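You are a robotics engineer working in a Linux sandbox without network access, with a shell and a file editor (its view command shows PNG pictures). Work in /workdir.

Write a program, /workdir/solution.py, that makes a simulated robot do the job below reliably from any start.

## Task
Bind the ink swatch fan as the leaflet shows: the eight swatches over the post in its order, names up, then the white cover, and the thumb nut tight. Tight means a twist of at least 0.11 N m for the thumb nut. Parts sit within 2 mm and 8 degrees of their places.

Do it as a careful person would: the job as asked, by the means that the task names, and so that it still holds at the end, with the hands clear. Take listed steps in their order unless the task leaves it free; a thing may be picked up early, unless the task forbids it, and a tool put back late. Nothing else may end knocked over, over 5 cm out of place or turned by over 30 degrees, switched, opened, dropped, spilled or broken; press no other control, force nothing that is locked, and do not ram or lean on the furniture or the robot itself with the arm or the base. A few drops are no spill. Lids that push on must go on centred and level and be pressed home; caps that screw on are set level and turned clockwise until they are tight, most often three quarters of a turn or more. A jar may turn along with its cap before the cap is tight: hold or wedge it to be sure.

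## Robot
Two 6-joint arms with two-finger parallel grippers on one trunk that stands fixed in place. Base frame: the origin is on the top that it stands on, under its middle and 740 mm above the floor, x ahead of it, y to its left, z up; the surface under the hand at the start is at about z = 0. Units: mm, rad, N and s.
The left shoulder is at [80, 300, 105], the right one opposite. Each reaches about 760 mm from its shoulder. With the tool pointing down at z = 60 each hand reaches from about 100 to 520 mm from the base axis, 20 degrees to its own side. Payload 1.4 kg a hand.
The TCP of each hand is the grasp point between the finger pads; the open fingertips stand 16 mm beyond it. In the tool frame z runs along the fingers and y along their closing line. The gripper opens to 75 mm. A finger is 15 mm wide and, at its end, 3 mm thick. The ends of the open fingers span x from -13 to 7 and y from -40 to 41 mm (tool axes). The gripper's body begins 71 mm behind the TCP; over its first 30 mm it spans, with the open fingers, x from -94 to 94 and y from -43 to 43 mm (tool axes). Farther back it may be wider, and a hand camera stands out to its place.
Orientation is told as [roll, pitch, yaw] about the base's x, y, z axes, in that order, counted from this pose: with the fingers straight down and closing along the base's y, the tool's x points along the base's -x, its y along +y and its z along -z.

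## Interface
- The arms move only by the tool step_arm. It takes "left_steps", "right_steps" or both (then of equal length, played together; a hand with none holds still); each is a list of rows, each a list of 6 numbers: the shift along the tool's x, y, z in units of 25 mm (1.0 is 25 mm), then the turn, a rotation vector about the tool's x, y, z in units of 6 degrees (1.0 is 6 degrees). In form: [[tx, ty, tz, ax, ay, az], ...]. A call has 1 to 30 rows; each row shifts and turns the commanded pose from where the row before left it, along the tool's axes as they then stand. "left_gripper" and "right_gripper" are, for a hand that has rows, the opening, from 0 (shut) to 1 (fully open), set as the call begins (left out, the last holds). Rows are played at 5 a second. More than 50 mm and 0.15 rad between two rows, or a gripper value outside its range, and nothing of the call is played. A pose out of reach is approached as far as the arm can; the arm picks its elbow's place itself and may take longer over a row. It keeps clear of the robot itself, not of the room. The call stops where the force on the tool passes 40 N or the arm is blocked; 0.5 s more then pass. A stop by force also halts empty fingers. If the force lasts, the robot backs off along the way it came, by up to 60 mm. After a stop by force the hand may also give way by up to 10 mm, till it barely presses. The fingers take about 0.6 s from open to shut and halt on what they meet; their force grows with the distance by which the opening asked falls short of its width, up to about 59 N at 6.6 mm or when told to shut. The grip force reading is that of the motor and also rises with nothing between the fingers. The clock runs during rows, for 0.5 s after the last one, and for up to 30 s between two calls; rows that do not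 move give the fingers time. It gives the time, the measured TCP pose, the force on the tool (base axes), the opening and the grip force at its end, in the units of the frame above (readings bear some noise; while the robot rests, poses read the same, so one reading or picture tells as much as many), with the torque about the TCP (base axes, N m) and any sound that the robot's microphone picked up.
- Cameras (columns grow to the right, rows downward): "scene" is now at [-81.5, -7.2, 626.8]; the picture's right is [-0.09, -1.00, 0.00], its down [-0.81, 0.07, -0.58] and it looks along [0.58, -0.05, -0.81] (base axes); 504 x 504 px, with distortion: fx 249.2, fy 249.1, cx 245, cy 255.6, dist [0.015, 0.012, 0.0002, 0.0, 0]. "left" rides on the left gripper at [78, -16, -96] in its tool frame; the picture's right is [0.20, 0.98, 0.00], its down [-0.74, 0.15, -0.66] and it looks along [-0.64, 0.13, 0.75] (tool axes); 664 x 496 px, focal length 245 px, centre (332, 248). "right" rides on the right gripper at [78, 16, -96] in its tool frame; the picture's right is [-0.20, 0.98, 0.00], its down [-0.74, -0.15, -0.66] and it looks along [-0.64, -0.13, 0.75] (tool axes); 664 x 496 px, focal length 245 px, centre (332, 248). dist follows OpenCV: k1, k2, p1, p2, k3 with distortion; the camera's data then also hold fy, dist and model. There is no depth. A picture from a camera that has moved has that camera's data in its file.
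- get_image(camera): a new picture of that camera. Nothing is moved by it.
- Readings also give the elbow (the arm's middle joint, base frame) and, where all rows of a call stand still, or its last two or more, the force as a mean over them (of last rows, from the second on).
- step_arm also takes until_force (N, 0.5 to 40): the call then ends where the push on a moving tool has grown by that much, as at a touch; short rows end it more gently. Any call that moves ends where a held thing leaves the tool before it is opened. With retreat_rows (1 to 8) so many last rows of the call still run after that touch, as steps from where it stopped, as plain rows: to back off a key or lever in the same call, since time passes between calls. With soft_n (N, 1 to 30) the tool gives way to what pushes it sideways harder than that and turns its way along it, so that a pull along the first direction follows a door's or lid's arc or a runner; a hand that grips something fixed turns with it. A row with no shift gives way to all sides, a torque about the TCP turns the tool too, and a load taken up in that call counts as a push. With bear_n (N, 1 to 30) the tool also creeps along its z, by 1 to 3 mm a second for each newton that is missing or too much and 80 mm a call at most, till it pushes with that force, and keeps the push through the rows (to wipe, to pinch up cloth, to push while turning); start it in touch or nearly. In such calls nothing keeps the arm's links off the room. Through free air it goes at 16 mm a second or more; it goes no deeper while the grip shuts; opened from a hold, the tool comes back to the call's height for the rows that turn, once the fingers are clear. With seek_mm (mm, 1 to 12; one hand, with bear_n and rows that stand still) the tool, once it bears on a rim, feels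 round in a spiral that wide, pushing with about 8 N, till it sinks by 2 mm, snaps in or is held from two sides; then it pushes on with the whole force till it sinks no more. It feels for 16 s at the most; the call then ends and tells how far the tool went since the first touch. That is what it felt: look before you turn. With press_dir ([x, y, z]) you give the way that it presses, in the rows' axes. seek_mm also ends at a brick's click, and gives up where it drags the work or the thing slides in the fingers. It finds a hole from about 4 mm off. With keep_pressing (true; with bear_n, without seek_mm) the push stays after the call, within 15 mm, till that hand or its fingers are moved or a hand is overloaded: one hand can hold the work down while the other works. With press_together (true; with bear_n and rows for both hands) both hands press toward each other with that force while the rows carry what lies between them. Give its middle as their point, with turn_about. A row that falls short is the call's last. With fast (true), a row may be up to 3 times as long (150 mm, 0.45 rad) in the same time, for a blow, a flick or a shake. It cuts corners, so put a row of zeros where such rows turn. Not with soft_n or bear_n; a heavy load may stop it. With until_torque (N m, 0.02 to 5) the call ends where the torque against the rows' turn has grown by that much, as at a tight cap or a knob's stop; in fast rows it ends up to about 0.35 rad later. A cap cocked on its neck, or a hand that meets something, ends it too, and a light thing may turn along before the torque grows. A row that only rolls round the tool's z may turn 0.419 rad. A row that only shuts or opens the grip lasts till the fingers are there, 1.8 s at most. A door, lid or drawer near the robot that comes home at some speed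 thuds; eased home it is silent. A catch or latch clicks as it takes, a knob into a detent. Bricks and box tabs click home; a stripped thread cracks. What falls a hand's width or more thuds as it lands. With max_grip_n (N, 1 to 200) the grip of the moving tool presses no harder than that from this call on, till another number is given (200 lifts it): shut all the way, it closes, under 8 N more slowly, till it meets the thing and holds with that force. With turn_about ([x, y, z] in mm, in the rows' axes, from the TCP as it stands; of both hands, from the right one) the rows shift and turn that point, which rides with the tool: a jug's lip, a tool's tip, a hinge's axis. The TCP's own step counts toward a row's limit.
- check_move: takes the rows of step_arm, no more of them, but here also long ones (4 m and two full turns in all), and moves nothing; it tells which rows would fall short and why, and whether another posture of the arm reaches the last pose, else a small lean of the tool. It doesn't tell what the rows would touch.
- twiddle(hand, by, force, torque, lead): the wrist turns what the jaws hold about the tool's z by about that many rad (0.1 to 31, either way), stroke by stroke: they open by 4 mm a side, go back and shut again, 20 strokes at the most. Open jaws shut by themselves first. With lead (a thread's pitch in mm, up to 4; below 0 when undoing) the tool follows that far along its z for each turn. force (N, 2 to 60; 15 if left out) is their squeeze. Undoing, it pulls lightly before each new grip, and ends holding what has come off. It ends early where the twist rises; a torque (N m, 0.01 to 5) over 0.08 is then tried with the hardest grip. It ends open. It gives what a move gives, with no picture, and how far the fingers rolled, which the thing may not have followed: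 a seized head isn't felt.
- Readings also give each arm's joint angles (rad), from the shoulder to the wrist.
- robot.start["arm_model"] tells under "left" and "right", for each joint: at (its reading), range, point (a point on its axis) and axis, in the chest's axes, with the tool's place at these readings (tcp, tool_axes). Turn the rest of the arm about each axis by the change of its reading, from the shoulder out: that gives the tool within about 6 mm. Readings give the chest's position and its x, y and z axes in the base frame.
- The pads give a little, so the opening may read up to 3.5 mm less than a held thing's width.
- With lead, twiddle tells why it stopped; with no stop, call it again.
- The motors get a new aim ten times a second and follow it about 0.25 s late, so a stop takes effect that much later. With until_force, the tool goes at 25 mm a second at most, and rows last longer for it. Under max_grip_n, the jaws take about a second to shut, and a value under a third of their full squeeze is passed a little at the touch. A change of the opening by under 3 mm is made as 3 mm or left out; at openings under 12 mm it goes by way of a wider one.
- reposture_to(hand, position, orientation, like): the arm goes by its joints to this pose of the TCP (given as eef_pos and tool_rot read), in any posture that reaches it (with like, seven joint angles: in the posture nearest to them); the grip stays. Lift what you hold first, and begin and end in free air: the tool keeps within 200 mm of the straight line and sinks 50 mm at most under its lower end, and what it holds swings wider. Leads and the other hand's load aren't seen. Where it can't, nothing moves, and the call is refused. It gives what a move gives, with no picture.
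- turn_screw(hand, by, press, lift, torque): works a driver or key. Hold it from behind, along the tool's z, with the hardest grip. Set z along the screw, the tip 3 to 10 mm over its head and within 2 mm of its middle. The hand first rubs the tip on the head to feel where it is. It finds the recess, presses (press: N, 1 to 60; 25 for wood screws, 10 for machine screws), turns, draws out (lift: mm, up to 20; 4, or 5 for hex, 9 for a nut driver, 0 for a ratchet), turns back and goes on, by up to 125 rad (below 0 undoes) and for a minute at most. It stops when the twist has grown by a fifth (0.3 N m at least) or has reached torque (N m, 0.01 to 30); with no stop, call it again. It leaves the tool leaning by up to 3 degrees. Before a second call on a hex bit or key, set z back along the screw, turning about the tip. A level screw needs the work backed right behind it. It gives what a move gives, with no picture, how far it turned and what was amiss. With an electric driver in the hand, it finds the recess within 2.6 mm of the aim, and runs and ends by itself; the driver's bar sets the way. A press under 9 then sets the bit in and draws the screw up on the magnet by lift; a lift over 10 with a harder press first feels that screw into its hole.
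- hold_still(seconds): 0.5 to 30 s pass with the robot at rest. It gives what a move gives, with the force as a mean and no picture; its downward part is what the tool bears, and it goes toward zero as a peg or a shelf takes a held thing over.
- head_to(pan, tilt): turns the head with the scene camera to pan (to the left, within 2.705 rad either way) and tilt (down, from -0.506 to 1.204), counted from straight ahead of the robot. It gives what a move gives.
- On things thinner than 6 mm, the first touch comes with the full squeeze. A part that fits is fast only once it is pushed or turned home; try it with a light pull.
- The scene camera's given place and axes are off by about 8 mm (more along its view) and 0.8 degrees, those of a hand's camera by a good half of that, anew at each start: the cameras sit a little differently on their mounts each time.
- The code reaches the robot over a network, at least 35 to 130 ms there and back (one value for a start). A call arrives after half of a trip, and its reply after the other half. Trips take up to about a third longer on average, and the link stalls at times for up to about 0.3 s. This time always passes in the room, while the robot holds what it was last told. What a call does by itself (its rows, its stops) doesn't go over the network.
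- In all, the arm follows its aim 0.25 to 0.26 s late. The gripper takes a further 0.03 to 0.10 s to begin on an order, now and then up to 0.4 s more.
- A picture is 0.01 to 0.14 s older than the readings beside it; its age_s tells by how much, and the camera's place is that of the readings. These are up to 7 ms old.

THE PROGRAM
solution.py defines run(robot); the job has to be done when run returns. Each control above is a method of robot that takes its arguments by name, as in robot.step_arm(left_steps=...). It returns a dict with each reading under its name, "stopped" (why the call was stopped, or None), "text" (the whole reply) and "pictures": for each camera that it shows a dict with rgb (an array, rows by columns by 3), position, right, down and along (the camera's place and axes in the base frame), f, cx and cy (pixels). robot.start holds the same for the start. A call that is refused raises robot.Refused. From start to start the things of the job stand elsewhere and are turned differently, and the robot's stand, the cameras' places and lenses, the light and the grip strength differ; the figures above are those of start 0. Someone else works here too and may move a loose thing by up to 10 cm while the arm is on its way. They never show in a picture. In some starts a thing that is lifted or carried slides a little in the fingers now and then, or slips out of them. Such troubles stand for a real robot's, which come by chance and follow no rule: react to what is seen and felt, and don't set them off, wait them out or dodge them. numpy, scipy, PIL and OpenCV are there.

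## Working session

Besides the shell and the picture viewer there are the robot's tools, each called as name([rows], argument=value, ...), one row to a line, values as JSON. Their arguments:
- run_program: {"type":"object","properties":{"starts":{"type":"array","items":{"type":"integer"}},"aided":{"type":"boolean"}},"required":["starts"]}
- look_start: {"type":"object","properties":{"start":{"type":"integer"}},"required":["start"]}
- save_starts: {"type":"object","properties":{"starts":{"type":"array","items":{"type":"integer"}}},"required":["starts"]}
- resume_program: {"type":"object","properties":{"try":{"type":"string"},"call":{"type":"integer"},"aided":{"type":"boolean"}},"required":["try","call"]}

Start 0 reads:
time_s: 0.0
left_eef_pos: [393.2, 296.2, 111.0]
left_tool_rot: [-0.003, 0.03, 0.002]
left_ft_force: [0.1, -0.9, -0.2]
left_torque: [-0.01, 0.02, -0.01]
left_width: 74.9
left_grasp_force: 0.0
left_joint angles: [0.007, 0.44, 0.0, 1.349, 1.382, 1.566, 0.009]
left_elbow: [191.9, 298.9, 343.8]
right_eef_pos: [397.2, -296.1, 133.3]
right_tool_rot: [0.005, -0.014, 0.002]
right_ft_force: [1.5, 0.0, 1.0]
right_torque: [0.04, -0.01, -0.02]
right_width: 74.9
right_grasp_force: 0.1
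right_joint angles: [0.009, 0.419, 0.0, 1.281, 1.428, 1.566, 0.007]
right_elbow: [187.0, -299.0, 345.8]
chest position: [-0.0, 0.0, 105.1]
chest axes: [[1.0, 0.0, 0.0], [0.0, 1.0, 0.0], [0.0, 0.0, 1.0]]
head pan, tilt: [-0.091, 0.949]
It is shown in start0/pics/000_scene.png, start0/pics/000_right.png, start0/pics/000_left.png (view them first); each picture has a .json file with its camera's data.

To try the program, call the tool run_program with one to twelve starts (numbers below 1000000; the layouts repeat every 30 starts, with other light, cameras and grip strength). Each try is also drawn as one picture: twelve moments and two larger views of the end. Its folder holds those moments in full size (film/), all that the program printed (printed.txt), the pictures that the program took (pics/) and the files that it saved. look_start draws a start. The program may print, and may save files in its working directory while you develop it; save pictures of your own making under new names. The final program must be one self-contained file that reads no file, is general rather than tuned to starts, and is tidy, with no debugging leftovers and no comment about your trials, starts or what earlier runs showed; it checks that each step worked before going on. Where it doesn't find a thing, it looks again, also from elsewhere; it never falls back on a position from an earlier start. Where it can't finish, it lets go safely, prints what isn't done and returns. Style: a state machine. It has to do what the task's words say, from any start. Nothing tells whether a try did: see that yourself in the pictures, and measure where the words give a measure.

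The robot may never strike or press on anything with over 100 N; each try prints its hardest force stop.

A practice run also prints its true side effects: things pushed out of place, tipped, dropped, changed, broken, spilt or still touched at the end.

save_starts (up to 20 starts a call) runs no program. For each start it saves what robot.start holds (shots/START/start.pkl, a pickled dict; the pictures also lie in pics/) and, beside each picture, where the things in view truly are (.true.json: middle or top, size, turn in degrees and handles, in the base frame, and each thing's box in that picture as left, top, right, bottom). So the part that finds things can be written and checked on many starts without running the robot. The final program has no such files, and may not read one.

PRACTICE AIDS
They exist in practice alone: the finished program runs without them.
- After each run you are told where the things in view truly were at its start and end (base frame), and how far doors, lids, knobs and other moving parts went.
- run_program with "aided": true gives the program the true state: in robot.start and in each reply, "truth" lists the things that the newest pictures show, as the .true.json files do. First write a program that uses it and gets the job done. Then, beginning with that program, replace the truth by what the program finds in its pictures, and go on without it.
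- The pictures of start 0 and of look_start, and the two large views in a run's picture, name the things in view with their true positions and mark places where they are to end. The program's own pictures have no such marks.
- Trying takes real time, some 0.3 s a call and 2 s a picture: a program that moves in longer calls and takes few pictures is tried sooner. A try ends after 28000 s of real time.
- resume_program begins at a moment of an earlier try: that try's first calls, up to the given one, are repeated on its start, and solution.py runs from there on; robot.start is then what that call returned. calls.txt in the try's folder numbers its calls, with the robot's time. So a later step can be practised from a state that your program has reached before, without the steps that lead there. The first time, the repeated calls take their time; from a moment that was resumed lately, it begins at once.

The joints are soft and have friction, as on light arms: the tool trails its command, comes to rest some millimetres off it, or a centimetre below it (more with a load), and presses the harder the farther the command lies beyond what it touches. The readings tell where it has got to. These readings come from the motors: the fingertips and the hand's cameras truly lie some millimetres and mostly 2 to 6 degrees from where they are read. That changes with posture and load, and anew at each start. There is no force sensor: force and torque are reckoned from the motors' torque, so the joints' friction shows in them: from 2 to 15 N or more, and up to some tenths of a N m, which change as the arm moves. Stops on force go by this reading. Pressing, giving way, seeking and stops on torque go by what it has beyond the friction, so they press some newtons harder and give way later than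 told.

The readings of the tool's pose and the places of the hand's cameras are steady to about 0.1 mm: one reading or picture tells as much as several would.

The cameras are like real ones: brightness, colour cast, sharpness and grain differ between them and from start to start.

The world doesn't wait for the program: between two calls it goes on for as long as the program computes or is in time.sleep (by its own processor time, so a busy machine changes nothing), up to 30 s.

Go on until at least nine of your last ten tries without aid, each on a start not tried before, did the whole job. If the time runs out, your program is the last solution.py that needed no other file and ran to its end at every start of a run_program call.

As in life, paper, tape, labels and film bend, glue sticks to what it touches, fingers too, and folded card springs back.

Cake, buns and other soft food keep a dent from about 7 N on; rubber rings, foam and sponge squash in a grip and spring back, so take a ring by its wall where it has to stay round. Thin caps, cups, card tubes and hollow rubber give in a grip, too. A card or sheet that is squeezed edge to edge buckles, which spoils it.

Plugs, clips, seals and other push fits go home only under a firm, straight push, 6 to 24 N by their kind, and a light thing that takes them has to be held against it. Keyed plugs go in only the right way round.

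```bash
cd /workdir; ls -laR . | head -50; cat start0/pics/*.json; nproc; free -g; python3 -V; pip list 2>/dev/null
```

```text
.:
total 16
drwxr-xr-x  4 agent agent 4096 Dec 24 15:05 .
drwxr-xr-x 22 root  root  4096 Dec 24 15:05 ..
drwxr-xr-x  2 agent agent 4096 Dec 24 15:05 pics
drwxr-xr-x  3 agent agent 4096 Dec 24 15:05 start0

./pics:
total 8
drwxr-xr-x 2 agent agent 4096 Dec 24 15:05 .
drwxr-xr-x 4 agent agent 4096 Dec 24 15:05 ..

./start0:
total 12
drwxr-xr-x 3 agent agent 4096 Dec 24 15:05 .
drwxr-xr-x 4 agent agent 4096 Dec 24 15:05 ..
drwxr-xr-x 2 agent agent 4096 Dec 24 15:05 pics

./start0/pics:
total 1264
drwxr-xr-x 2 agent agent   4096 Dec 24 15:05 .
drwxr-xr-x 3 agent agent   4096 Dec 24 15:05 ..
-rw-r--r-- 1 agent agent    194 Jan  1  1970 000_left.json
-rw-r--r-- 1 agent agent 455906 Jan  1  1970 000_left.png
-rw-r--r-- 1 agent agent    196 Jan  1  1970 000_right.json
-rw-r--r-- 1 agent agent 412290 Jan  1  1970 000_right.png
-rw-r--r-- 1 agent agent    267 Jan  1  1970 000_scene.json
-rw-r--r-- 1 agent agent 399063 Jan  1  1970 000_scene.png
{"position": [317.8, 279.9, 210.3], "right": [-0.2039, 0.979, 0.0006], "down": [0.7576, 0.1574, 0.6335], "along": [0.6201, 0.1296, -0.7737], "f": 244.6, "cx": 332.0, "cy": 248.0, "age_s": 0.086}{"position": [316.8, -281.4, 228.8], "right": [0.2026, 0.9793, 0.0076], "down": [0.7296, -0.1561, 0.6659], "along": [0.6532, -0.1293, -0.746], "f": 244.6, "cx": 332.0, "cy": 248.0, "age_s": 0.102}{"position": [-81.5, -7.2, 626.8], "right": [-0.0912, -0.9958, 0.0], "down": [-0.8101, 0.0742, -0.5816], "along": [0.5792, -0.0531, -0.8135], "f": 249.2, "cx": 245.0, "cy": 255.6, "fy": 249.1, "dist": [0.015, 0.012, 0.0002, 0.0, 0], "model": "radial", "age_s": 0.092}2
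               total        used        free      shared  buff/cache   available
Mem:               3           0           3           0           0           3
Swap:              0           0           0
Python 3.13.15
```

View /workdir/start0/pics/000_scene.png

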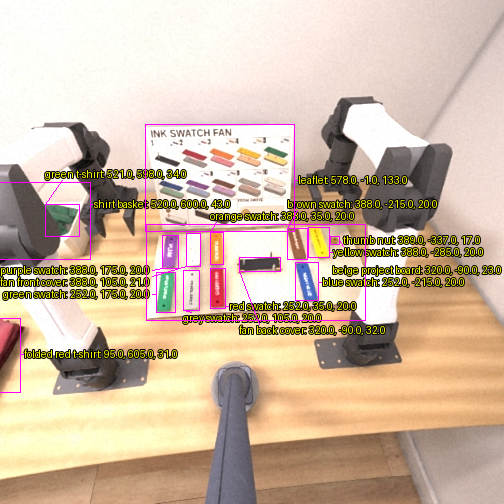

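View /workdir/start0/pics/000_left.png

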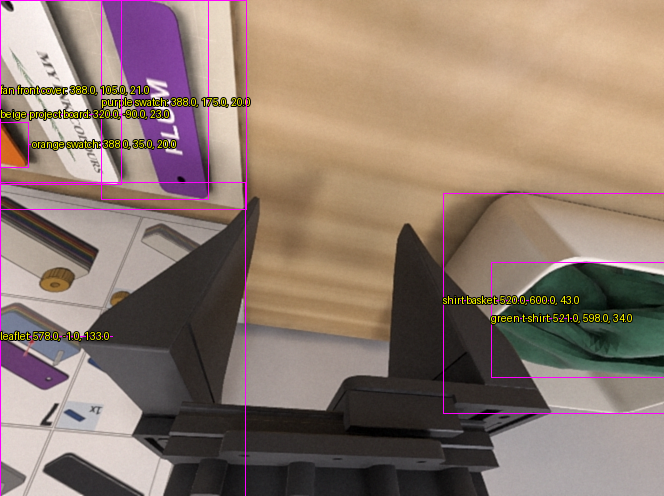

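View /workdir/start0/pics/000_right.png

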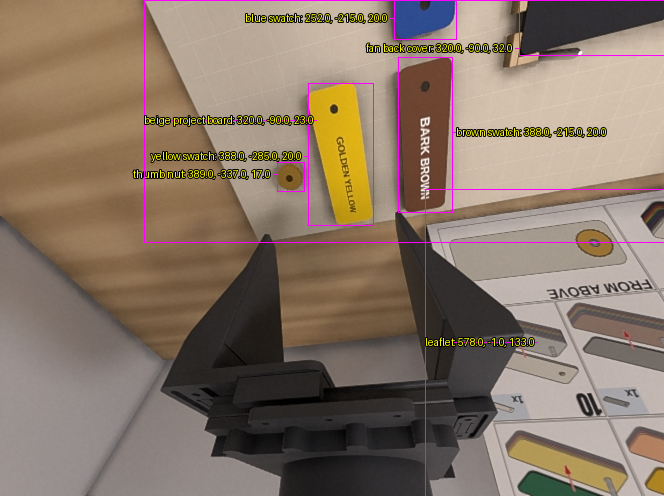

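save_starts(starts=[0,1,2,3,4,5,6,7,8,9,10,11,12,13,14,15,16,17,18,19])

```text
shots/0: start.pkl, pics/000_scene.true.json, pics/000_right.true.json, pics/000_left.true.json
shots/1: start.pkl, pics/000_scene.true.json, pics/000_right.true.json, pics/000_left.true.json
shots/2: start.pkl, pics/000_scene.true.json, pics/000_right.true.json, pics/000_left.true.json
shots/3: start.pkl, pics/000_scene.true.json, pics/000_right.true.json, pics/000_left.true.json
shots/4: start.pkl, pics/000_scene.true.json, pics/000_right.true.json, pics/000_left.true.json
shots/5: start.pkl, pics/000_scene.true.json, pics/000_right.true.json, pics/000_left.true.json
shots/6: start.pkl, pics/000_scene.true.json, pics/000_right.true.json, pics/000_left.true.json
shots/7: start.pkl, pics/000_scene.true.json, pics/000_right.true.json, pics/000_left.true.json
shots/8: start.pkl, pics/000_scene.true.json, pics/000_right.true.json, pics/000_left.true.json
shots/9: start.pkl, pics/000_scene.true.json, pics/000_right.true.json, pics/000_left.true.json
shots/10: start.pkl, pics/000_scene.true.json, pics/000_right.true.json, pics/000_left.true.json
shots/11: start.pkl, pics/000_scene.true.json, pics/000_right.true.json, pics/000_left.true.json
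shots/12: start.pkl, pics/000_scene.true.json, pics/000_right.true.json, pics/000_left.true.json
shots/13: start.pkl, pics/000_scene.true.json, pics/000_right.true.json, pics/000_left.true.json
shots/14: start.pkl, pics/000_scene.true.json, pics/000_right.true.json, pics/000_left.true.json
shots/15: start.pkl, pics/000_scene.true.json, pics/000_right.true.json, pics/000_left.true.json
shots/16: start.pkl, pics/000_scene.true.json, pics/000_right.true.json, pics/000_left.true.json
shots/17: start.pkl, pics/000_scene.true.json, pics/000_right.true.json, pics/000_left.true.json
shots/18: start.pkl, pics/000_scene.true.json, pics/000_right.true.json, pics/000_left.true.json
shots/19: start.pkl, pics/000_scene.true.json, pics/000_right.true.json, pics/000_left.true.json
```

```bash
cd /workdir; ls shots shots/0 pics | head -80; python3 -c "
import numpy, scipy, cv2, PIL; print(numpy.__version__, scipy.__version__, cv2.__version__, PIL.__version__)"; python3 -c "import matplotlib" 
```

```text
pics:

shots:
0
1
10
11
12
13
14
15
16
17
18
19
2
3
4
5
6
7
8
9

shots/0:
pics
start.pkl
2.3.5 1.16.1 4.12.0 12.3.0Traceback (most recent call last):
  File "<string>", line 1, in <module>
    import matplotlib
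ModuleNotFoundError: No module named 'matplotlib'
```

```bash
cd /workdir; ls shots/0/pics; cat shots/0/pics/000_scene.true.json; echo; python3 -c "
import pickle
s=pickle.load(open('shots/0/start.pkl','rb'))
for k,v in s.items():
    if k=='pictures':
        for c,p in v.items(): print(c,{a:(b.shape if hasattr(b,'shape') and b.size>10 else b) for a,b in p.items()})
    else: print(repr(k),':',v)
"
```

```text
000_left.json
000_left.png
000_left.true.json
000_right.json
000_right.png
000_right.true.json
000_scene.json
000_scene.png
000_scene.true.json
{"time_s": 0.0, "things": [{"name": "red swatch", "centre": [252.0, 35.0, 20.0], "size": [120.0, 38.0, 2.0], "yaw": 0.0, "tilt": 0, "foot_top_z": [19.0, 21.0], "box": [210, 268, 225, 308]}, {"name": "orange swatch", "centre": [388.0, 35.0, 20.0], "size": [120.0, 38.0, 2.0], "yaw": -180.0, "tilt": 0, "foot_top_z": [19.0, 21.0], "box": [210, 232, 223, 264]}, {"name": "yellow swatch", "centre": [388.0, -285.0, 20.0], "size": [120.0, 38.0, 2.0], "yaw": 0.0, "tilt": 0, "foot_top_z": [19.0, 21.0], "box": [308, 227, 329, 257]}, {"name": "green swatch", "centre": [252.0, 175.0, 20.0], "size": [120.0, 38.0, 2.0], "yaw": 0.0, "tilt": 0, "foot_top_z": [19.0, 21.0], "box": [156, 272, 175, 312]}, {"name": "blue swatch", "centre": [252.0, -215.0, 20.0], "size": [120.0, 38.0, 2.0], "yaw": -180.0, "tilt": 0, "foot_top_z": [19.0, 21.0], "box": [295, 262, 318, 300]}, {"name": "purple swatch", "centre": [388.0, 175.0, 20.0], "size": [120.0, 38.0, 2.0], "yaw": -180.0, "tilt": 0, "foot_top_z": [19.0, 21.0], "box": [162, 235, 178, 268]}, {"name": "brown swatch", "centre": [388.0, -215.0, 20.0], "size": [120.0, 38.0, 2.0], "yaw": 0.0, "tilt": 0, "foot_top_z": [19.0, 21.0], "box": [287, 228, 307, 259]}, {"name": "grey swatch", "centre": [252.0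, 105.0, 20.0], "size": [120.0, 38.0, 2.0], "yaw": -180.0, "tilt": 0, "foot_top_z": [19.0, 21.0], "box": [183, 270, 199, 310]}, {"name": "fan front cover", "centre": [388.0, 105.0, 21.0], "size": [120.0, 38.0, 3.0], "yaw": 0.0, "tilt": 0, "foot_top_z": [19.0, 22.0], "box": [186, 233, 200, 266]}, {"name": "thumb nut", "centre": [389.0, -337.0, 17.0], "size": [24.0, 24.0, 13.0], "yaw": 173.0, "tilt": 0, "foot_top_z": [10.0, 23.0], "box": [330, 236, 339, 244]}, {"name": "fan back cover", "centre": [320.0, -90.0, 32.0], "size": [120.0, 38.0, 32.0], "yaw": -90.0, "tilt": 0, "foot_top_z": [16.0, 48.0], "box": [239, 257, 280, 271]}, {"name": "beige project board", "centre": [320.0, -90.0, 23.0], "size": [620.0, 280.0, 45.0], "yaw": -90.0, "tilt": 0, "foot_top_z": [0.0, 45.0], "box": [146, 224, 365, 320]}, {"name": "green t-shirt", "centre": [521.0, 598.0, 34.0], "corners": [[432.0, 577.0, 77.0], [592.0, 494.0, 6.0], [614.0, 648.0, 5.0], [423.0, 675.0, 23.0]], "top_z": 104.0, "own_corners": [[489.0, 587.0, 13.0], [515.0, 580.0, 5.0], [579.0, 512.0, 5.0], [494.0, 698.0, 6.0]], "lies_open": 0.21, "neck": [565.0, 615.0, 6.0], "box": [45, 204, 79, 236]}, {"name": "shirt basket", "centre": [520.0, 600.0, 43.0], "size": [320.0, 250.0, 85.0], "yaw": -90.0, "tilt": 0, "foot_top_z": [0.0, 85.0], "box": [-13, 182, 90, 259]}, {"name": "leaflet", "centre": [578.0, -1.0, 133.0], "size": [420.0, 193.0, 265.0], "yaw": -91.0, "tilt": 0, "foot_top_z": [0.0, 265.0], "box": [145, 124, 294, 231]}, {"name": "folded red t-shirt", "centre": [95.0, 605.0, 31.0], "size": [189.0, 229.0, 21.0], "yaw": -89.0, "tilt": 0, "foot_top_z": [21.0, 42.0], "box": [-18, 318, 20, 392]}]}
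'stopped' : None
'text' : time_s: 0.0
left_eef_pos: [393.2, 296.2, 111.0]
left_tool_rot: [-0.003, 0.03, 0.002]
left_ft_force: [0.1, -0.9, -0.2]
left_torque: [-0.01, 0.02, -0.01]
left_width: 74.9
left_grasp_force: 0.0
left_joint angles: [0.007, 0.44, 0.0, 1.349, 1.382, 1.566, 0.009]
left_elbow: [191.9, 298.9, 343.8]
right_eef_pos: [397.2, -296.1, 133.3]
right_tool_rot: [0.005, -0.014, 0.002]
right_ft_force: [1.5, 0.0, 1.0]
right_torque: [0.04, -0.01, -0.02]
right_width: 74.9
right_grasp_force: 0.1
right_joint angles: [0.009, 0.419, 0.0, 1.281, 1.428, 1.566, 0.007]
right_elbow: [187.0, -299.0, 345.8]
chest position: [-0.0, 0.0, 105.1]
chest axes: [[1.0, 0.0, 0.0], [0.0, 1.0, 0.0], [0.0, 0.0, 1.0]]
head pan, tilt: [-0.091, 0.949]
'time_s' : 0.0
'left_eef_pos' : [393.2, 296.2, 111.0]
'left_tool_rot' : [-0.003, 0.03, 0.002]
'left_ft_force' : [0.1, -0.9, -0.2]
'left_torque' : [-0.01, 0.02, -0.01]
'left_width' : 74.9
'left_grasp_force' : 0.0
'left_joint angles' : [0.007, 0.44, 0.0, 1.349, 1.382, 1.566, 0.009]
'left_elbow' : [191.9, 298.9, 343.8]
'right_eef_pos' : [397.2, -296.1, 133.3]
'right_tool_rot' : [0.005, -0.014, 0.002]
'right_ft_force' : [1.5, 0.0, 1.0]
'right_torque' : [0.04, -0.01, -0.02]
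'right_width' : 74.9
'right_grasp_force' : 0.1
'right_joint angles' : [0.009, 0.419, 0.0, 1.281, 1.428, 1.566, 0.007]
'right_elbow' : [187.0, -299.0, 345.8]
'chest position' : [-0.0, 0.0, 105.1]
'chest axes' : [[1.0, 0.0, 0.0], [0.0, 1.0, 0.0], [0.0, 0.0, 1.0]]
'head pan, tilt' : [-0.091, 0.949]
scene {'position': array([-81.5,  -7.2, 626.8]), 'right': array([-0.0912, -0.9958,  0.    ]), 'down': array([-0.8101,  0.0742, -0.5816]), 'along': array([ 0.5792, -0.0531, -0.8135]), 'f': 249.2, 'cx': 245.0, 'cy': 255.6, 'fy': 249.1, 'dist': array([0.015 , 0.012 , 0.0002, 0.    , 0.    ]), 'model': 'radial', 'age_s': 0.092, 'rgb': (504, 504, 3)}
right {'position': array([ 316.8, -281.4,  228.8]), 'right': array([0.2026, 0.9793, 0.0076]), 'down': array([ 0.7296, -0.1561,  0.6659]), 'along': array([ 0.6532, -0.1293, -0.746 ]), 'f': 244.6, 'cx': 332.0, 'cy': 248.0, 'age_s': 0.102, 'rgb': (496, 664, 3)}
left {'position': array([317.8, 279.9, 210.3]), 'right': array([-2.039e-01,  9.790e-01,  6.000e-04]), 'down': array([0.7576, 0.1574, 0.6335]), 'along': array([ 0.6201,  0.1296, -0.7737]), 'f': 244.6, 'cx': 332.0, 'cy': 248.0, 'age_s': 0.086, 'rgb': (496, 664, 3)}
'arm_model' : {'left': {'at': [0.00768, 0.43895, 0.0, 1.34896, 1.38317, 1.56626, 0.00925], 'range': [[-2.58309, 3.01942], [-1.53589, 2.05949], [0.0, 0.0], [0.03491, 3.05433], [-1.53589, 1.53589], [0.03491, 3.10669], [-2.05949, 2.05949]], 'point': [[60.0, 300.0, -40.9], [80.0, 299.8, 0.0], [80.0, 299.8, 0.0], [192.2, 299.0, 239.0], [444.4, 297.0, 244.8], [481.7, 296.8, 169.7], [441.1, 296.9, 135.6]], 'axis': [[0.0, 0.0, -1.0], [0.0076, 1.0, 0.0], [0.0, 0.0, 0.0], [0.0076, 1.0, 0.0], [0.0076, 1.0, 0.0], [0.9995, -0.0076, -0.0295], [0.0295, 0.0043, 0.9996]], 'slides': [False, False, False, False, False, False, False], 'tcp': [393.3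, 296.3, 5.9], 'tool_axes': [[-0.9996, -0.0016, 0.0295], [-0.0017, 1.0, -0.0043], [-0.0295, -0.0043, -0.9996]]}, 'right': {'at': [0.0082, 0.41888, 0.0, 1.28072, 1.42803, 1.56486, 0.00681], 'range': [[-2.58309, 3.01942], [-1.53589, 2.05949], [0.0, 0.0], [0.03491, 3.05433], [-1.53589, 1.53589], [0.03491, 3.10669], [-2.05949, 2.05949]], 'point': [[60.0, -300.0, -40.9], [80.0, -299.8, 0.0], [80.0, -299.8, 0.0], [187.4, -298.9, 241.2], [438.0, -296.9, 269.3], [478.6, -296.6, 195.8], [439.6, -296.7, 160.0]], 'axis': [[0.0, 0.0, 1.0], [-0.0082, 1.0, 0.0], [0.0, 0.0, 0.0], [-0.0082, 1.0, 0.0], [-0.0082, 1.0, 0.0], [-0.9999, -0.0082, -0.014], [0.014, 0.006, -0.9999]], 'slides': [False, False, False, False, False, False, False], 'tcp': [397.4, -296.0, 28.4], 'tool_axes': [[-0.9999, -0.0014, -0.014], [-0.0014, 1.0, 0.006], [0.014, 0.006, -0.9999]]}}
```

save_starts(starts=[20,21,22,23,24,25,26,27,28,29])

```text
shots/20: start.pkl, pics/000_scene.true.json, pics/000_right.true.json, pics/000_left.true.json
shots/21: start.pkl, pics/000_scene.true.json, pics/000_right.true.json, pics/000_left.true.json
shots/22: start.pkl, pics/000_scene.true.json, pics/000_right.true.json, pics/000_left.true.json
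shots/23: start.pkl, pics/000_scene.true.json, pics/000_right.true.json, pics/000_left.true.json
shots/24: start.pkl, pics/000_scene.true.json, pics/000_right.true.json, pics/000_left.true.json
shots/25: start.pkl, pics/000_scene.true.json, pics/000_right.true.json, pics/000_left.true.json
shots/26: start.pkl, pics/000_scene.true.json, pics/000_right.true.json, pics/000_left.true.json
shots/27: start.pkl, pics/000_scene.true.json, pics/000_right.true.json, pics/000_left.true.json
shots/28: start.pkl, pics/000_scene.true.json, pics/000_right.true.json, pics/000_left.true.json
shots/29: start.pkl, pics/000_scene.true.json, pics/000_right.true.json, pics/000_left.true.json
```

```bash
cd /workdir; mkdir -p dev view; cat > dev/mont.py <<'E'
import pickle,cv2,numpy as np,json
ims=[]
for i in range(30):
    s=pickle.load(open(f'shots/{i}/start.pkl','rb'))
    im=s['pictures']['scene']['rgb'][...,::-1].copy()
    cv2.putText(im,str(i),(5,25),0,0.8,(0,0,255),2)
    ims.append(im)
for k in range(0,30,12):
    sub=ims[k:k+12]
    while len(sub)<12: sub.append(np.zeros_like(ims[0]))
    cv2.imwrite(f'view/m{k}.png',np.vstack([np.hstack(sub[r*4:r*4+4]) for r in range(3)]))
for i in range(30):
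    t=json.load(open(f'shots/{i}/pics/000_scene.true.json'))['things']
    print(i,'; '.join(f"{x['name'].replace(' swatch','').replace('fan ','')} {int(x['centre'][0])},{int(x['centre'][1])},{int(x.get('yaw',0))}" for x in t))
E
python3 dev/mont.py
```

```text
0 red 252,35,0; orange 388,35,-180; yellow 388,-285,0; green 252,175,0; blue 252,-215,-180; purple 388,175,-180; brown 388,-215,0; grey 252,105,-180; front cover 388,105,0; thumb nut 389,-337,173; back cover 320,-90,-90; beige project board 320,-90,-90; green t-shirt 521,598,0; shirt basket 520,600,-90; leaflet 578,-1,-91; folded red t-shirt 95,605,-89
1 red 202,85,0; orange 338,85,-180; yellow 338,-235,0; green 202,225,0; blue 202,-165,-180; purple 338,225,-180; brown 338,-165,0; grey 202,155,-180; front cover 338,155,0; thumb nut 315,-317,-15; leaflet 522,-28,-90; back cover 270,-40,-90; beige project board 270,-40,-90; green t-shirt 471,648,0; shirt basket 470,650,-90
2 red 252,135,0; orange 388,135,-180; yellow 388,-185,0; green 252,275,0; blue 252,-115,-180; purple 388,275,-180; brown 388,-115,0; grey 252,205,-180; front cover 388,205,0; thumb nut 413,-233,114; back cover 320,10,-90; beige project board 320,10,-90; leaflet 580,10,-90; green t-shirt 521,698,0; shirt basket 520,700,-90
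3 red 252,185,0; orange 388,185,-180; yellow 388,-135,0; green 252,325,0; blue 252,-65,-180; purple 388,325,-180; brown 388,-65,0; grey 252,255,-180; front cover 388,255,0; thumb nut 338,-221,64; back cover 320,60,-90; beige project board 320,60,-90; leaflet 581,75,-89
4 red 252,135,0; orange 388,135,-180; yellow 388,-185,0; green 252,275,0; blue 252,-115,-180; purple 388,275,-180; brown 388,-115,0; grey 252,205,-180; front cover 388,205,0; thumb nut 278,-284,54; back cover 320,10,-90; beige project board 320,10,-90; leaflet 583,-7,-91; green t-shirt 521,698,0; shirt basket 520,700,-90
5 red 202,185,0; orange 338,185,-180; yellow 338,-135,0; green 202,325,0; blue 202,-65,-180; purple 338,325,-180; brown 338,-65,0; grey 202,255,-180; front cover 338,255,0; thumb nut 238,-202,-1; leaflet 530,60,-90; back cover 270,60,-90; beige project board 270,60,-90
6 red 302,135,0; orange 438,135,-180; yellow 438,-185,0; green 302,275,0; blue 302,-115,-180; purple 438,275,-180; brown 438,-115,0; grey 302,205,-180; front cover 438,205,0; thumb nut 301,-27,52; back cover 370,10,-90; beige project board 370,10,-90; leaflet 633,37,-90; green t-shirt 571,698,0
7 red 302,185,0; orange 438,185,-180; yellow 438,-135,0; green 302,325,0; blue 302,-65,-180; purple 438,325,-180; brown 438,-65,0; grey 302,255,-180; front cover 438,255,0; thumb nut 288,-222,-128; back cover 370,60,-90; beige project board 370,60,-90; leaflet 630,60,-90
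8 red 202,135,0; orange 338,135,-180; yellow 338,-185,0; green 202,275,0; blue 202,-115,-180; purple 338,275,-180; brown 338,-115,0; grey 202,205,-180; front cover 338,205,0; thumb nut 384,-261,-170; leaflet 529,21,-89; back cover 270,10,-90; beige project board 270,10,-90; green t-shirt 471,698,0; shirt basket 470,700,-90
9 red 252,85,0; orange 388,85,-180; yellow 388,-235,0; green 252,225,0; blue 252,-165,-180; purple 388,225,-180; brown 388,-165,0; grey 252,155,-180; front cover 388,155,0; thumb nut 255,-83,175; back cover 320,-40,-90; beige project board 320,-40,-90; leaflet 585,-38,-91; green t-shirt 521,648,0; shirt basket 520,650,-90
10 red 202,85,0; orange 338,85,-180; yellow 338,-235,0; green 202,225,0; blue 202,-165,-180; purple 338,225,-180; brown 338,-165,0; grey 202,155,-180; front cover 338,155,0; thumb nut 287,-308,-53; leaflet 536,-27,-91; back cover 270,-40,-90; beige project board 270,-40,-90; green t-shirt 471,648,0; shirt basket 470,650,-90
11 red 202,35,0; orange 338,35,-180; yellow 338,-285,0; green 202,175,0; blue 202,-215,-180; purple 338,175,-180; brown 338,-215,0; grey 202,105,-180; front cover 338,105,0; thumb nut 378,-371,-152; leaflet 528,-78,-90; back cover 270,-90,-90; beige project board 270,-90,-90; green t-shirt 471,598,0; shirt basket 470,600,-90
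12 red 252,85,0; orange 388,85,-180; yellow 388,-235,0; green 252,225,0; blue 252,-165,-180; purple 388,225,-180; brown 388,-165,0; grey 252,155,-180; front cover 388,155,0; thumb nut 380,-295,5; back cover 320,-40,-90; beige project board 320,-40,-90; leaflet 582,-24,-89; green t-shirt 521,648,0; shirt basket 520,650,-90
13 red 252,85,0; orange 388,85,-180; yellow 388,-235,0; green 252,225,0; blue 252,-165,-180; purple 388,225,-180; brown 388,-165,0; grey 252,155,-180; front cover 388,155,0; thumb nut 410,-298,-100; leaflet 578,-77,-91; back cover 320,-40,-90; beige project board 320,-40,-90; green t-shirt 521,648,0; shirt basket 520,650,-90
14 red 252,185,0; orange 388,185,-180; yellow 388,-135,0; green 252,325,0; blue 252,-65,-180; purple 388,325,-180; brown 388,-65,0; grey 252,255,-180; front cover 388,255,0; thumb nut 352,-199,142; back cover 320,60,-90; beige project board 320,60,-90; leaflet 573,69,-90
15 red 252,185,0; orange 388,185,180; yellow 388,-135,0; green 252,325,0; blue 252,-65,180; purple 388,325,180; brown 388,-65,0; grey 252,255,180; front cover 388,255,0; thumb nut 468,-182,-52; back cover 320,60,-90; beige project board 320,60,-90; leaflet 580,60,-90
16 red 302,235,0; orange 438,235,-180; yellow 438,-85,0; green 302,375,0; blue 302,-15,-180; purple 438,375,-180; brown 438,-15,0; grey 302,305,-180; front cover 438,305,0; thumb nut 349,-176,-17; back cover 370,110,-90; beige project board 370,110,-90; leaflet 633,79,-92
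17 red 252,35,0; orange 388,35,-180; yellow 388,-285,0; green 252,175,0; blue 252,-215,-180; purple 388,175,-180; brown 388,-215,0; grey 252,105,-180; front cover 388,105,0; thumb nut 374,-369,136; back cover 320,-90,-90; beige project board 320,-90,-90; leaflet 583,-116,-91; green t-shirt 521,598,0; shirt basket 520,600,-90; folded red t-shirt 95,605,-89
18 red 302,85,0; orange 438,85,-180; yellow 438,-235,0; green 302,225,0; blue 302,-165,-180; purple 438,225,-180; brown 438,-165,0; grey 302,155,-180; front cover 438,155,0; thumb nut 493,-286,135; back cover 370,-40,-90; beige project board 370,-40,-90; leaflet 625,-55,-89; green t-shirt 571,648,0; shirt basket 570,650,-90; folded red t-shirt 145,655,-89
19 red 252,185,0; orange 388,185,-180; yellow 388,-135,0; green 252,325,0; blue 252,-65,-180; purple 388,325,-180; brown 388,-65,0; grey 252,255,-180; front cover 388,255,0; thumb nut 417,-218,-58; back cover 320,60,-90; beige project board 320,60,-90; leaflet 580,47,-88
20 red 302,185,0; orange 438,185,-180; yellow 438,-135,0; green 302,325,0; blue 302,-65,-180; purple 438,325,-180; brown 438,-65,0; grey 302,255,-180; front cover 438,255,0; thumb nut 400,-225,-92; back cover 370,60,-90; beige project board 370,60,-90; leaflet 630,60,-90
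21 red 252,35,0; orange 388,35,-180; yellow 388,-285,0; green 252,175,0; blue 252,-215,-180; purple 388,175,-180; brown 388,-215,0; grey 252,105,-180; front cover 388,105,0; thumb nut 262,-322,-142; back cover 320,-90,-90; beige project board 320,-90,-90; leaflet 587,-46,-89; green t-shirt 521,598,0; shirt basket 520,600,-90; folded red t-shirt 105,609,-91
22 red 302,135,0; orange 438,135,-180; yellow 438,-185,0; green 302,275,0; blue 302,-115,-180; purple 438,275,-180; brown 438,-115,0; grey 302,205,-180; front cover 438,205,0; thumb nut 444,-283,-46; leaflet 637,121,-91; back cover 370,10,-90; beige project board 370,10,-90; green t-shirt 571,698,0; shirt basket 570,700,-90
23 red 252,135,0; orange 388,135,-180; yellow 388,-185,0; green 252,275,0; blue 252,-115,-180; purple 388,275,-180; brown 388,-115,0; grey 252,205,-180; front cover 388,205,0; thumb nut 351,-276,-28; back cover 320,10,-90; beige project board 320,10,-90; leaflet 580,10,-90; green t-shirt 521,698,0; shirt basket 520,700,-90
24 red 202,185,0; orange 338,185,-180; yellow 338,-135,0; green 202,325,0; blue 202,-65,-180; purple 338,325,-180; brown 338,-65,0; grey 202,255,-180; front cover 338,255,0; thumb nut 179,-220,149; leaflet 532,77,-92; back cover 270,60,-90; beige project board 270,60,-90
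25 red 202,185,0; orange 338,185,-180; yellow 338,-135,0; green 202,325,0; blue 202,-65,-180; purple 338,325,-180; brown 338,-65,0; grey 202,255,-180; front cover 338,255,0; thumb nut 218,-226,-60; back cover 270,60,-90; beige project board 270,60,-90; leaflet 533,-7,-88
26 red 252,135,0; orange 388,135,-180; yellow 388,-185,0; green 252,275,0; blue 252,-115,-180; purple 388,275,-180; brown 388,-115,0; grey 252,205,-180; front cover 388,205,0; thumb nut 415,-236,-141; back cover 320,10,-90; leaflet 588,44,-90; beige project board 320,10,-90; green t-shirt 521,698,0; shirt basket 520,700,-90
27 red 252,135,0; orange 388,135,-180; yellow 388,-185,0; green 252,275,0; blue 252,-115,-180; purple 388,275,-180; brown 388,-115,0; grey 252,205,-180; front cover 388,205,0; thumb nut 254,-242,126; back cover 320,10,-90; beige project board 320,10,-90; leaflet 584,32,-91; green t-shirt 521,698,0; shirt basket 520,700,-90
28 red 302,185,0; orange 438,185,-180; yellow 438,-135,0; green 302,325,0; blue 302,-65,-180; purple 438,325,-180; brown 438,-65,0; grey 302,255,-180; front cover 438,255,0; thumb nut 303,42,31; back cover 370,60,-90; beige project board 370,60,-90; leaflet 630,68,-92
29 red 202,185,0; orange 338,185,-180; yellow 338,-135,0; green 202,325,0; blue 202,-65,-180; purple 338,325,-180; brown 338,-65,0; grey 202,255,-180; front cover 338,255,0; thumb nut 200,28,144; leaflet 525,80,-89; back cover 270,60,-90; beige project board 270,60,-90
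```

View /workdir/view/m0.png

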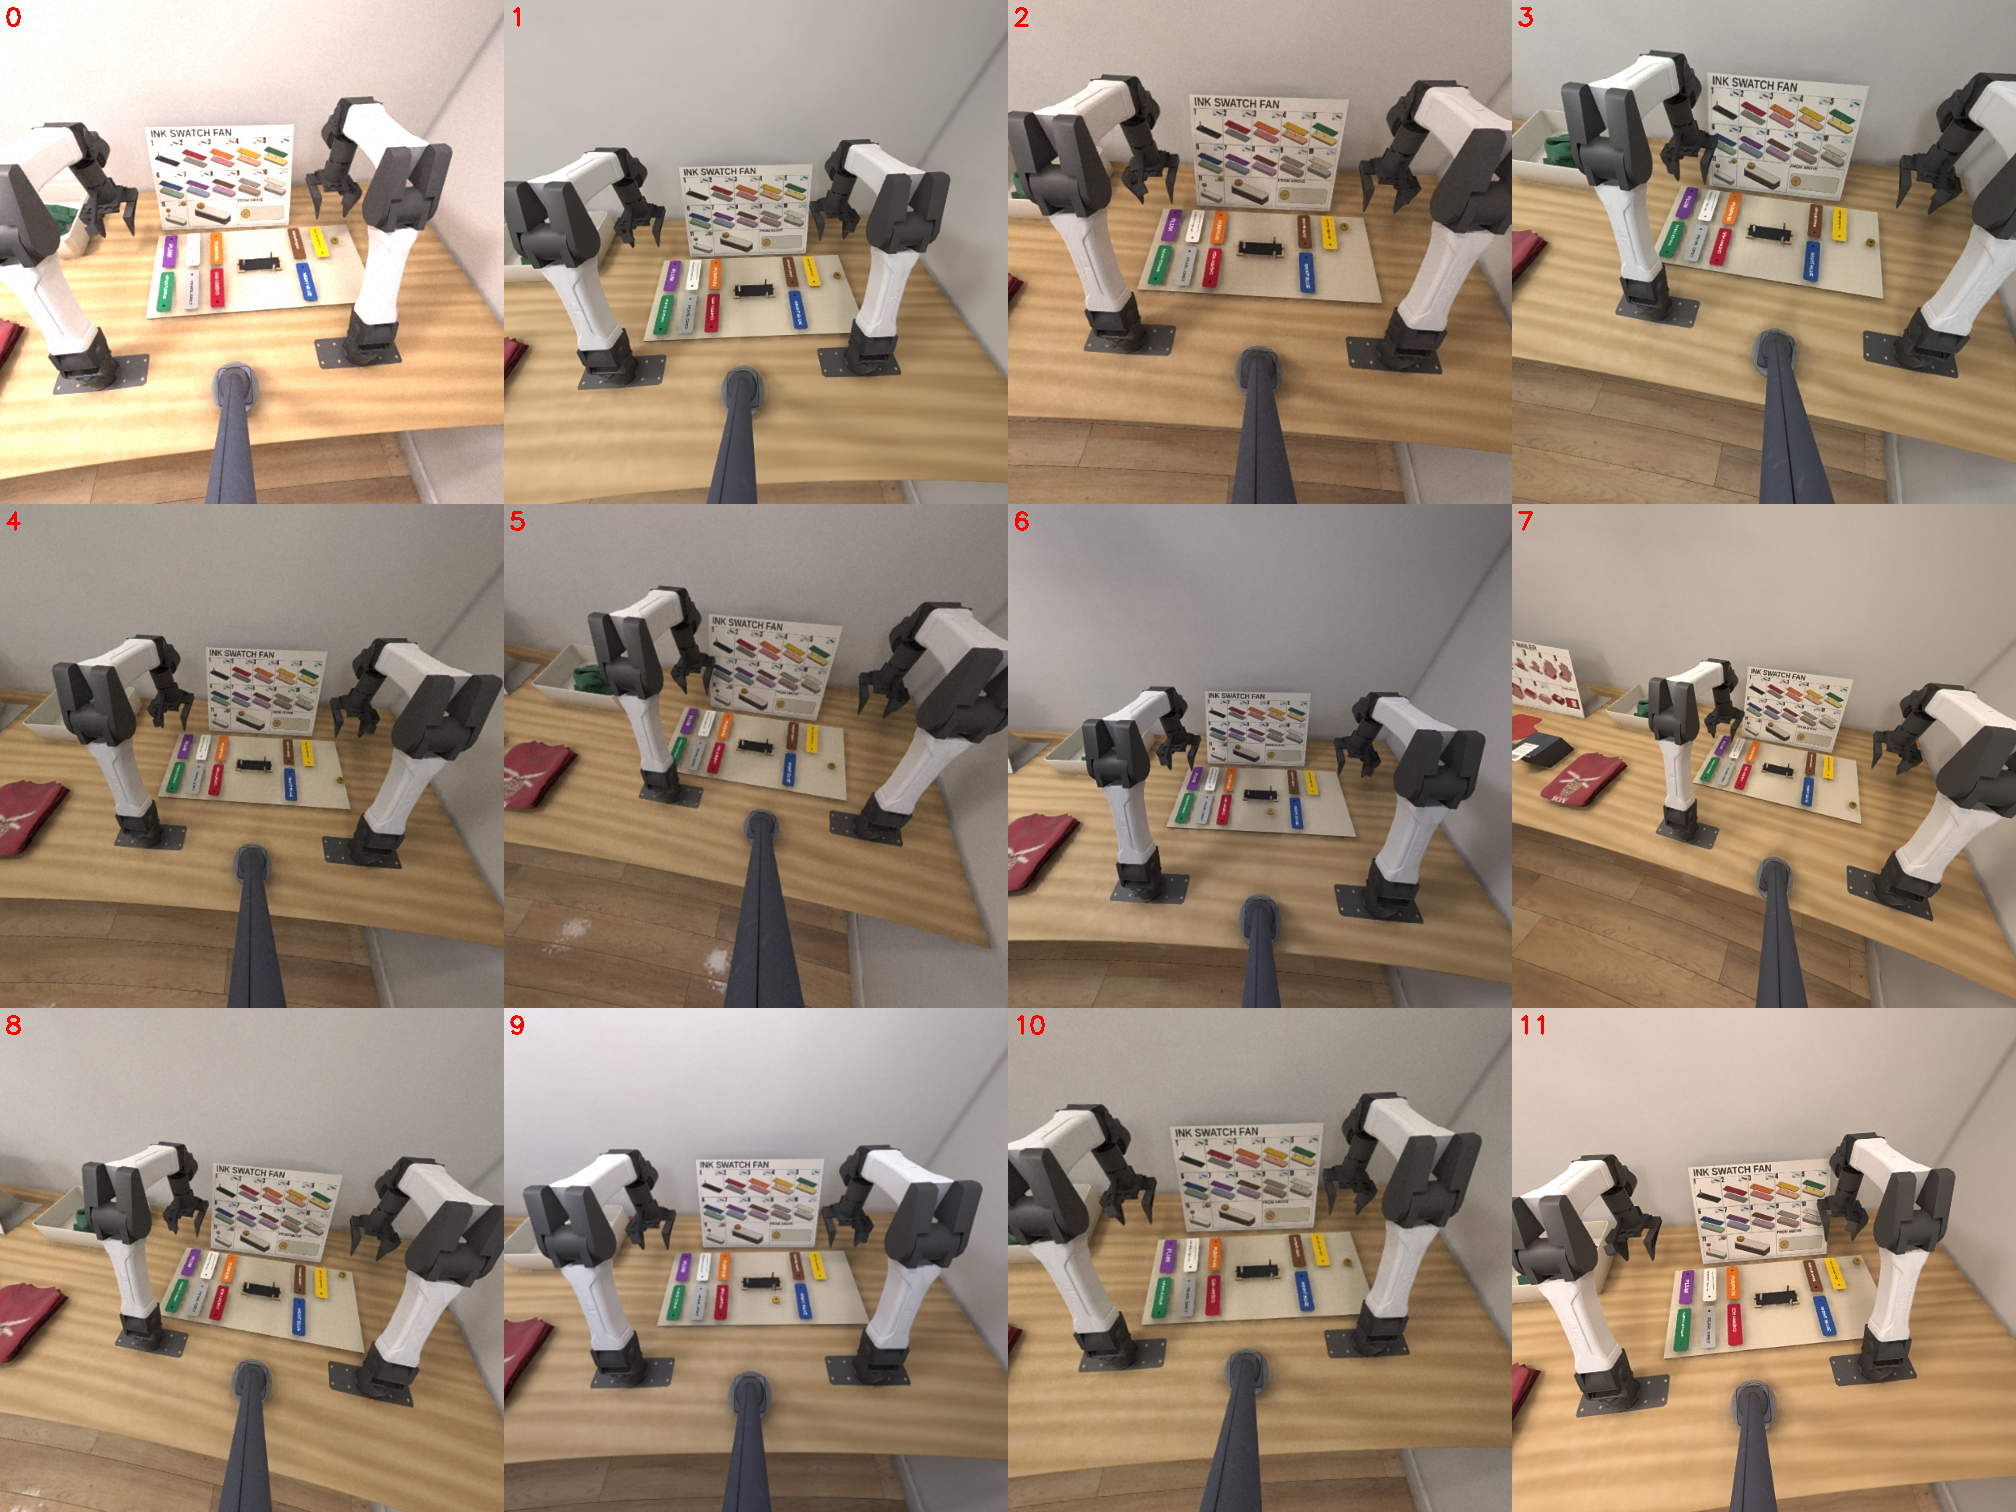

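```bash
cd /workdir; cat > dev/z.py <<'E'
import pickle,cv2,numpy as np,json
s=pickle.load(open(f'shots/2/start.pkl','rb'))
im=s['pictures']['scene']['rgb'][...,::-1]
cv2.imwrite('view/z.png',cv2.resize(im[80:320,120:390],None,fx=5,fy=5,interpolation=cv2.INTER_CUBIC))
ims=[]
for i in [0,11,17,21]:
    s=pickle.load(open(f'shots/{i}/start.pkl','rb'))
    ims.append(np.hstack([s['pictures'][c]['rgb'][...,::-1] for c in ('left','right')]))
cv2.imwrite('view/z2.png',np.vstack(ims))
E
python3 dev/z.py
```

```text
(no output)
```

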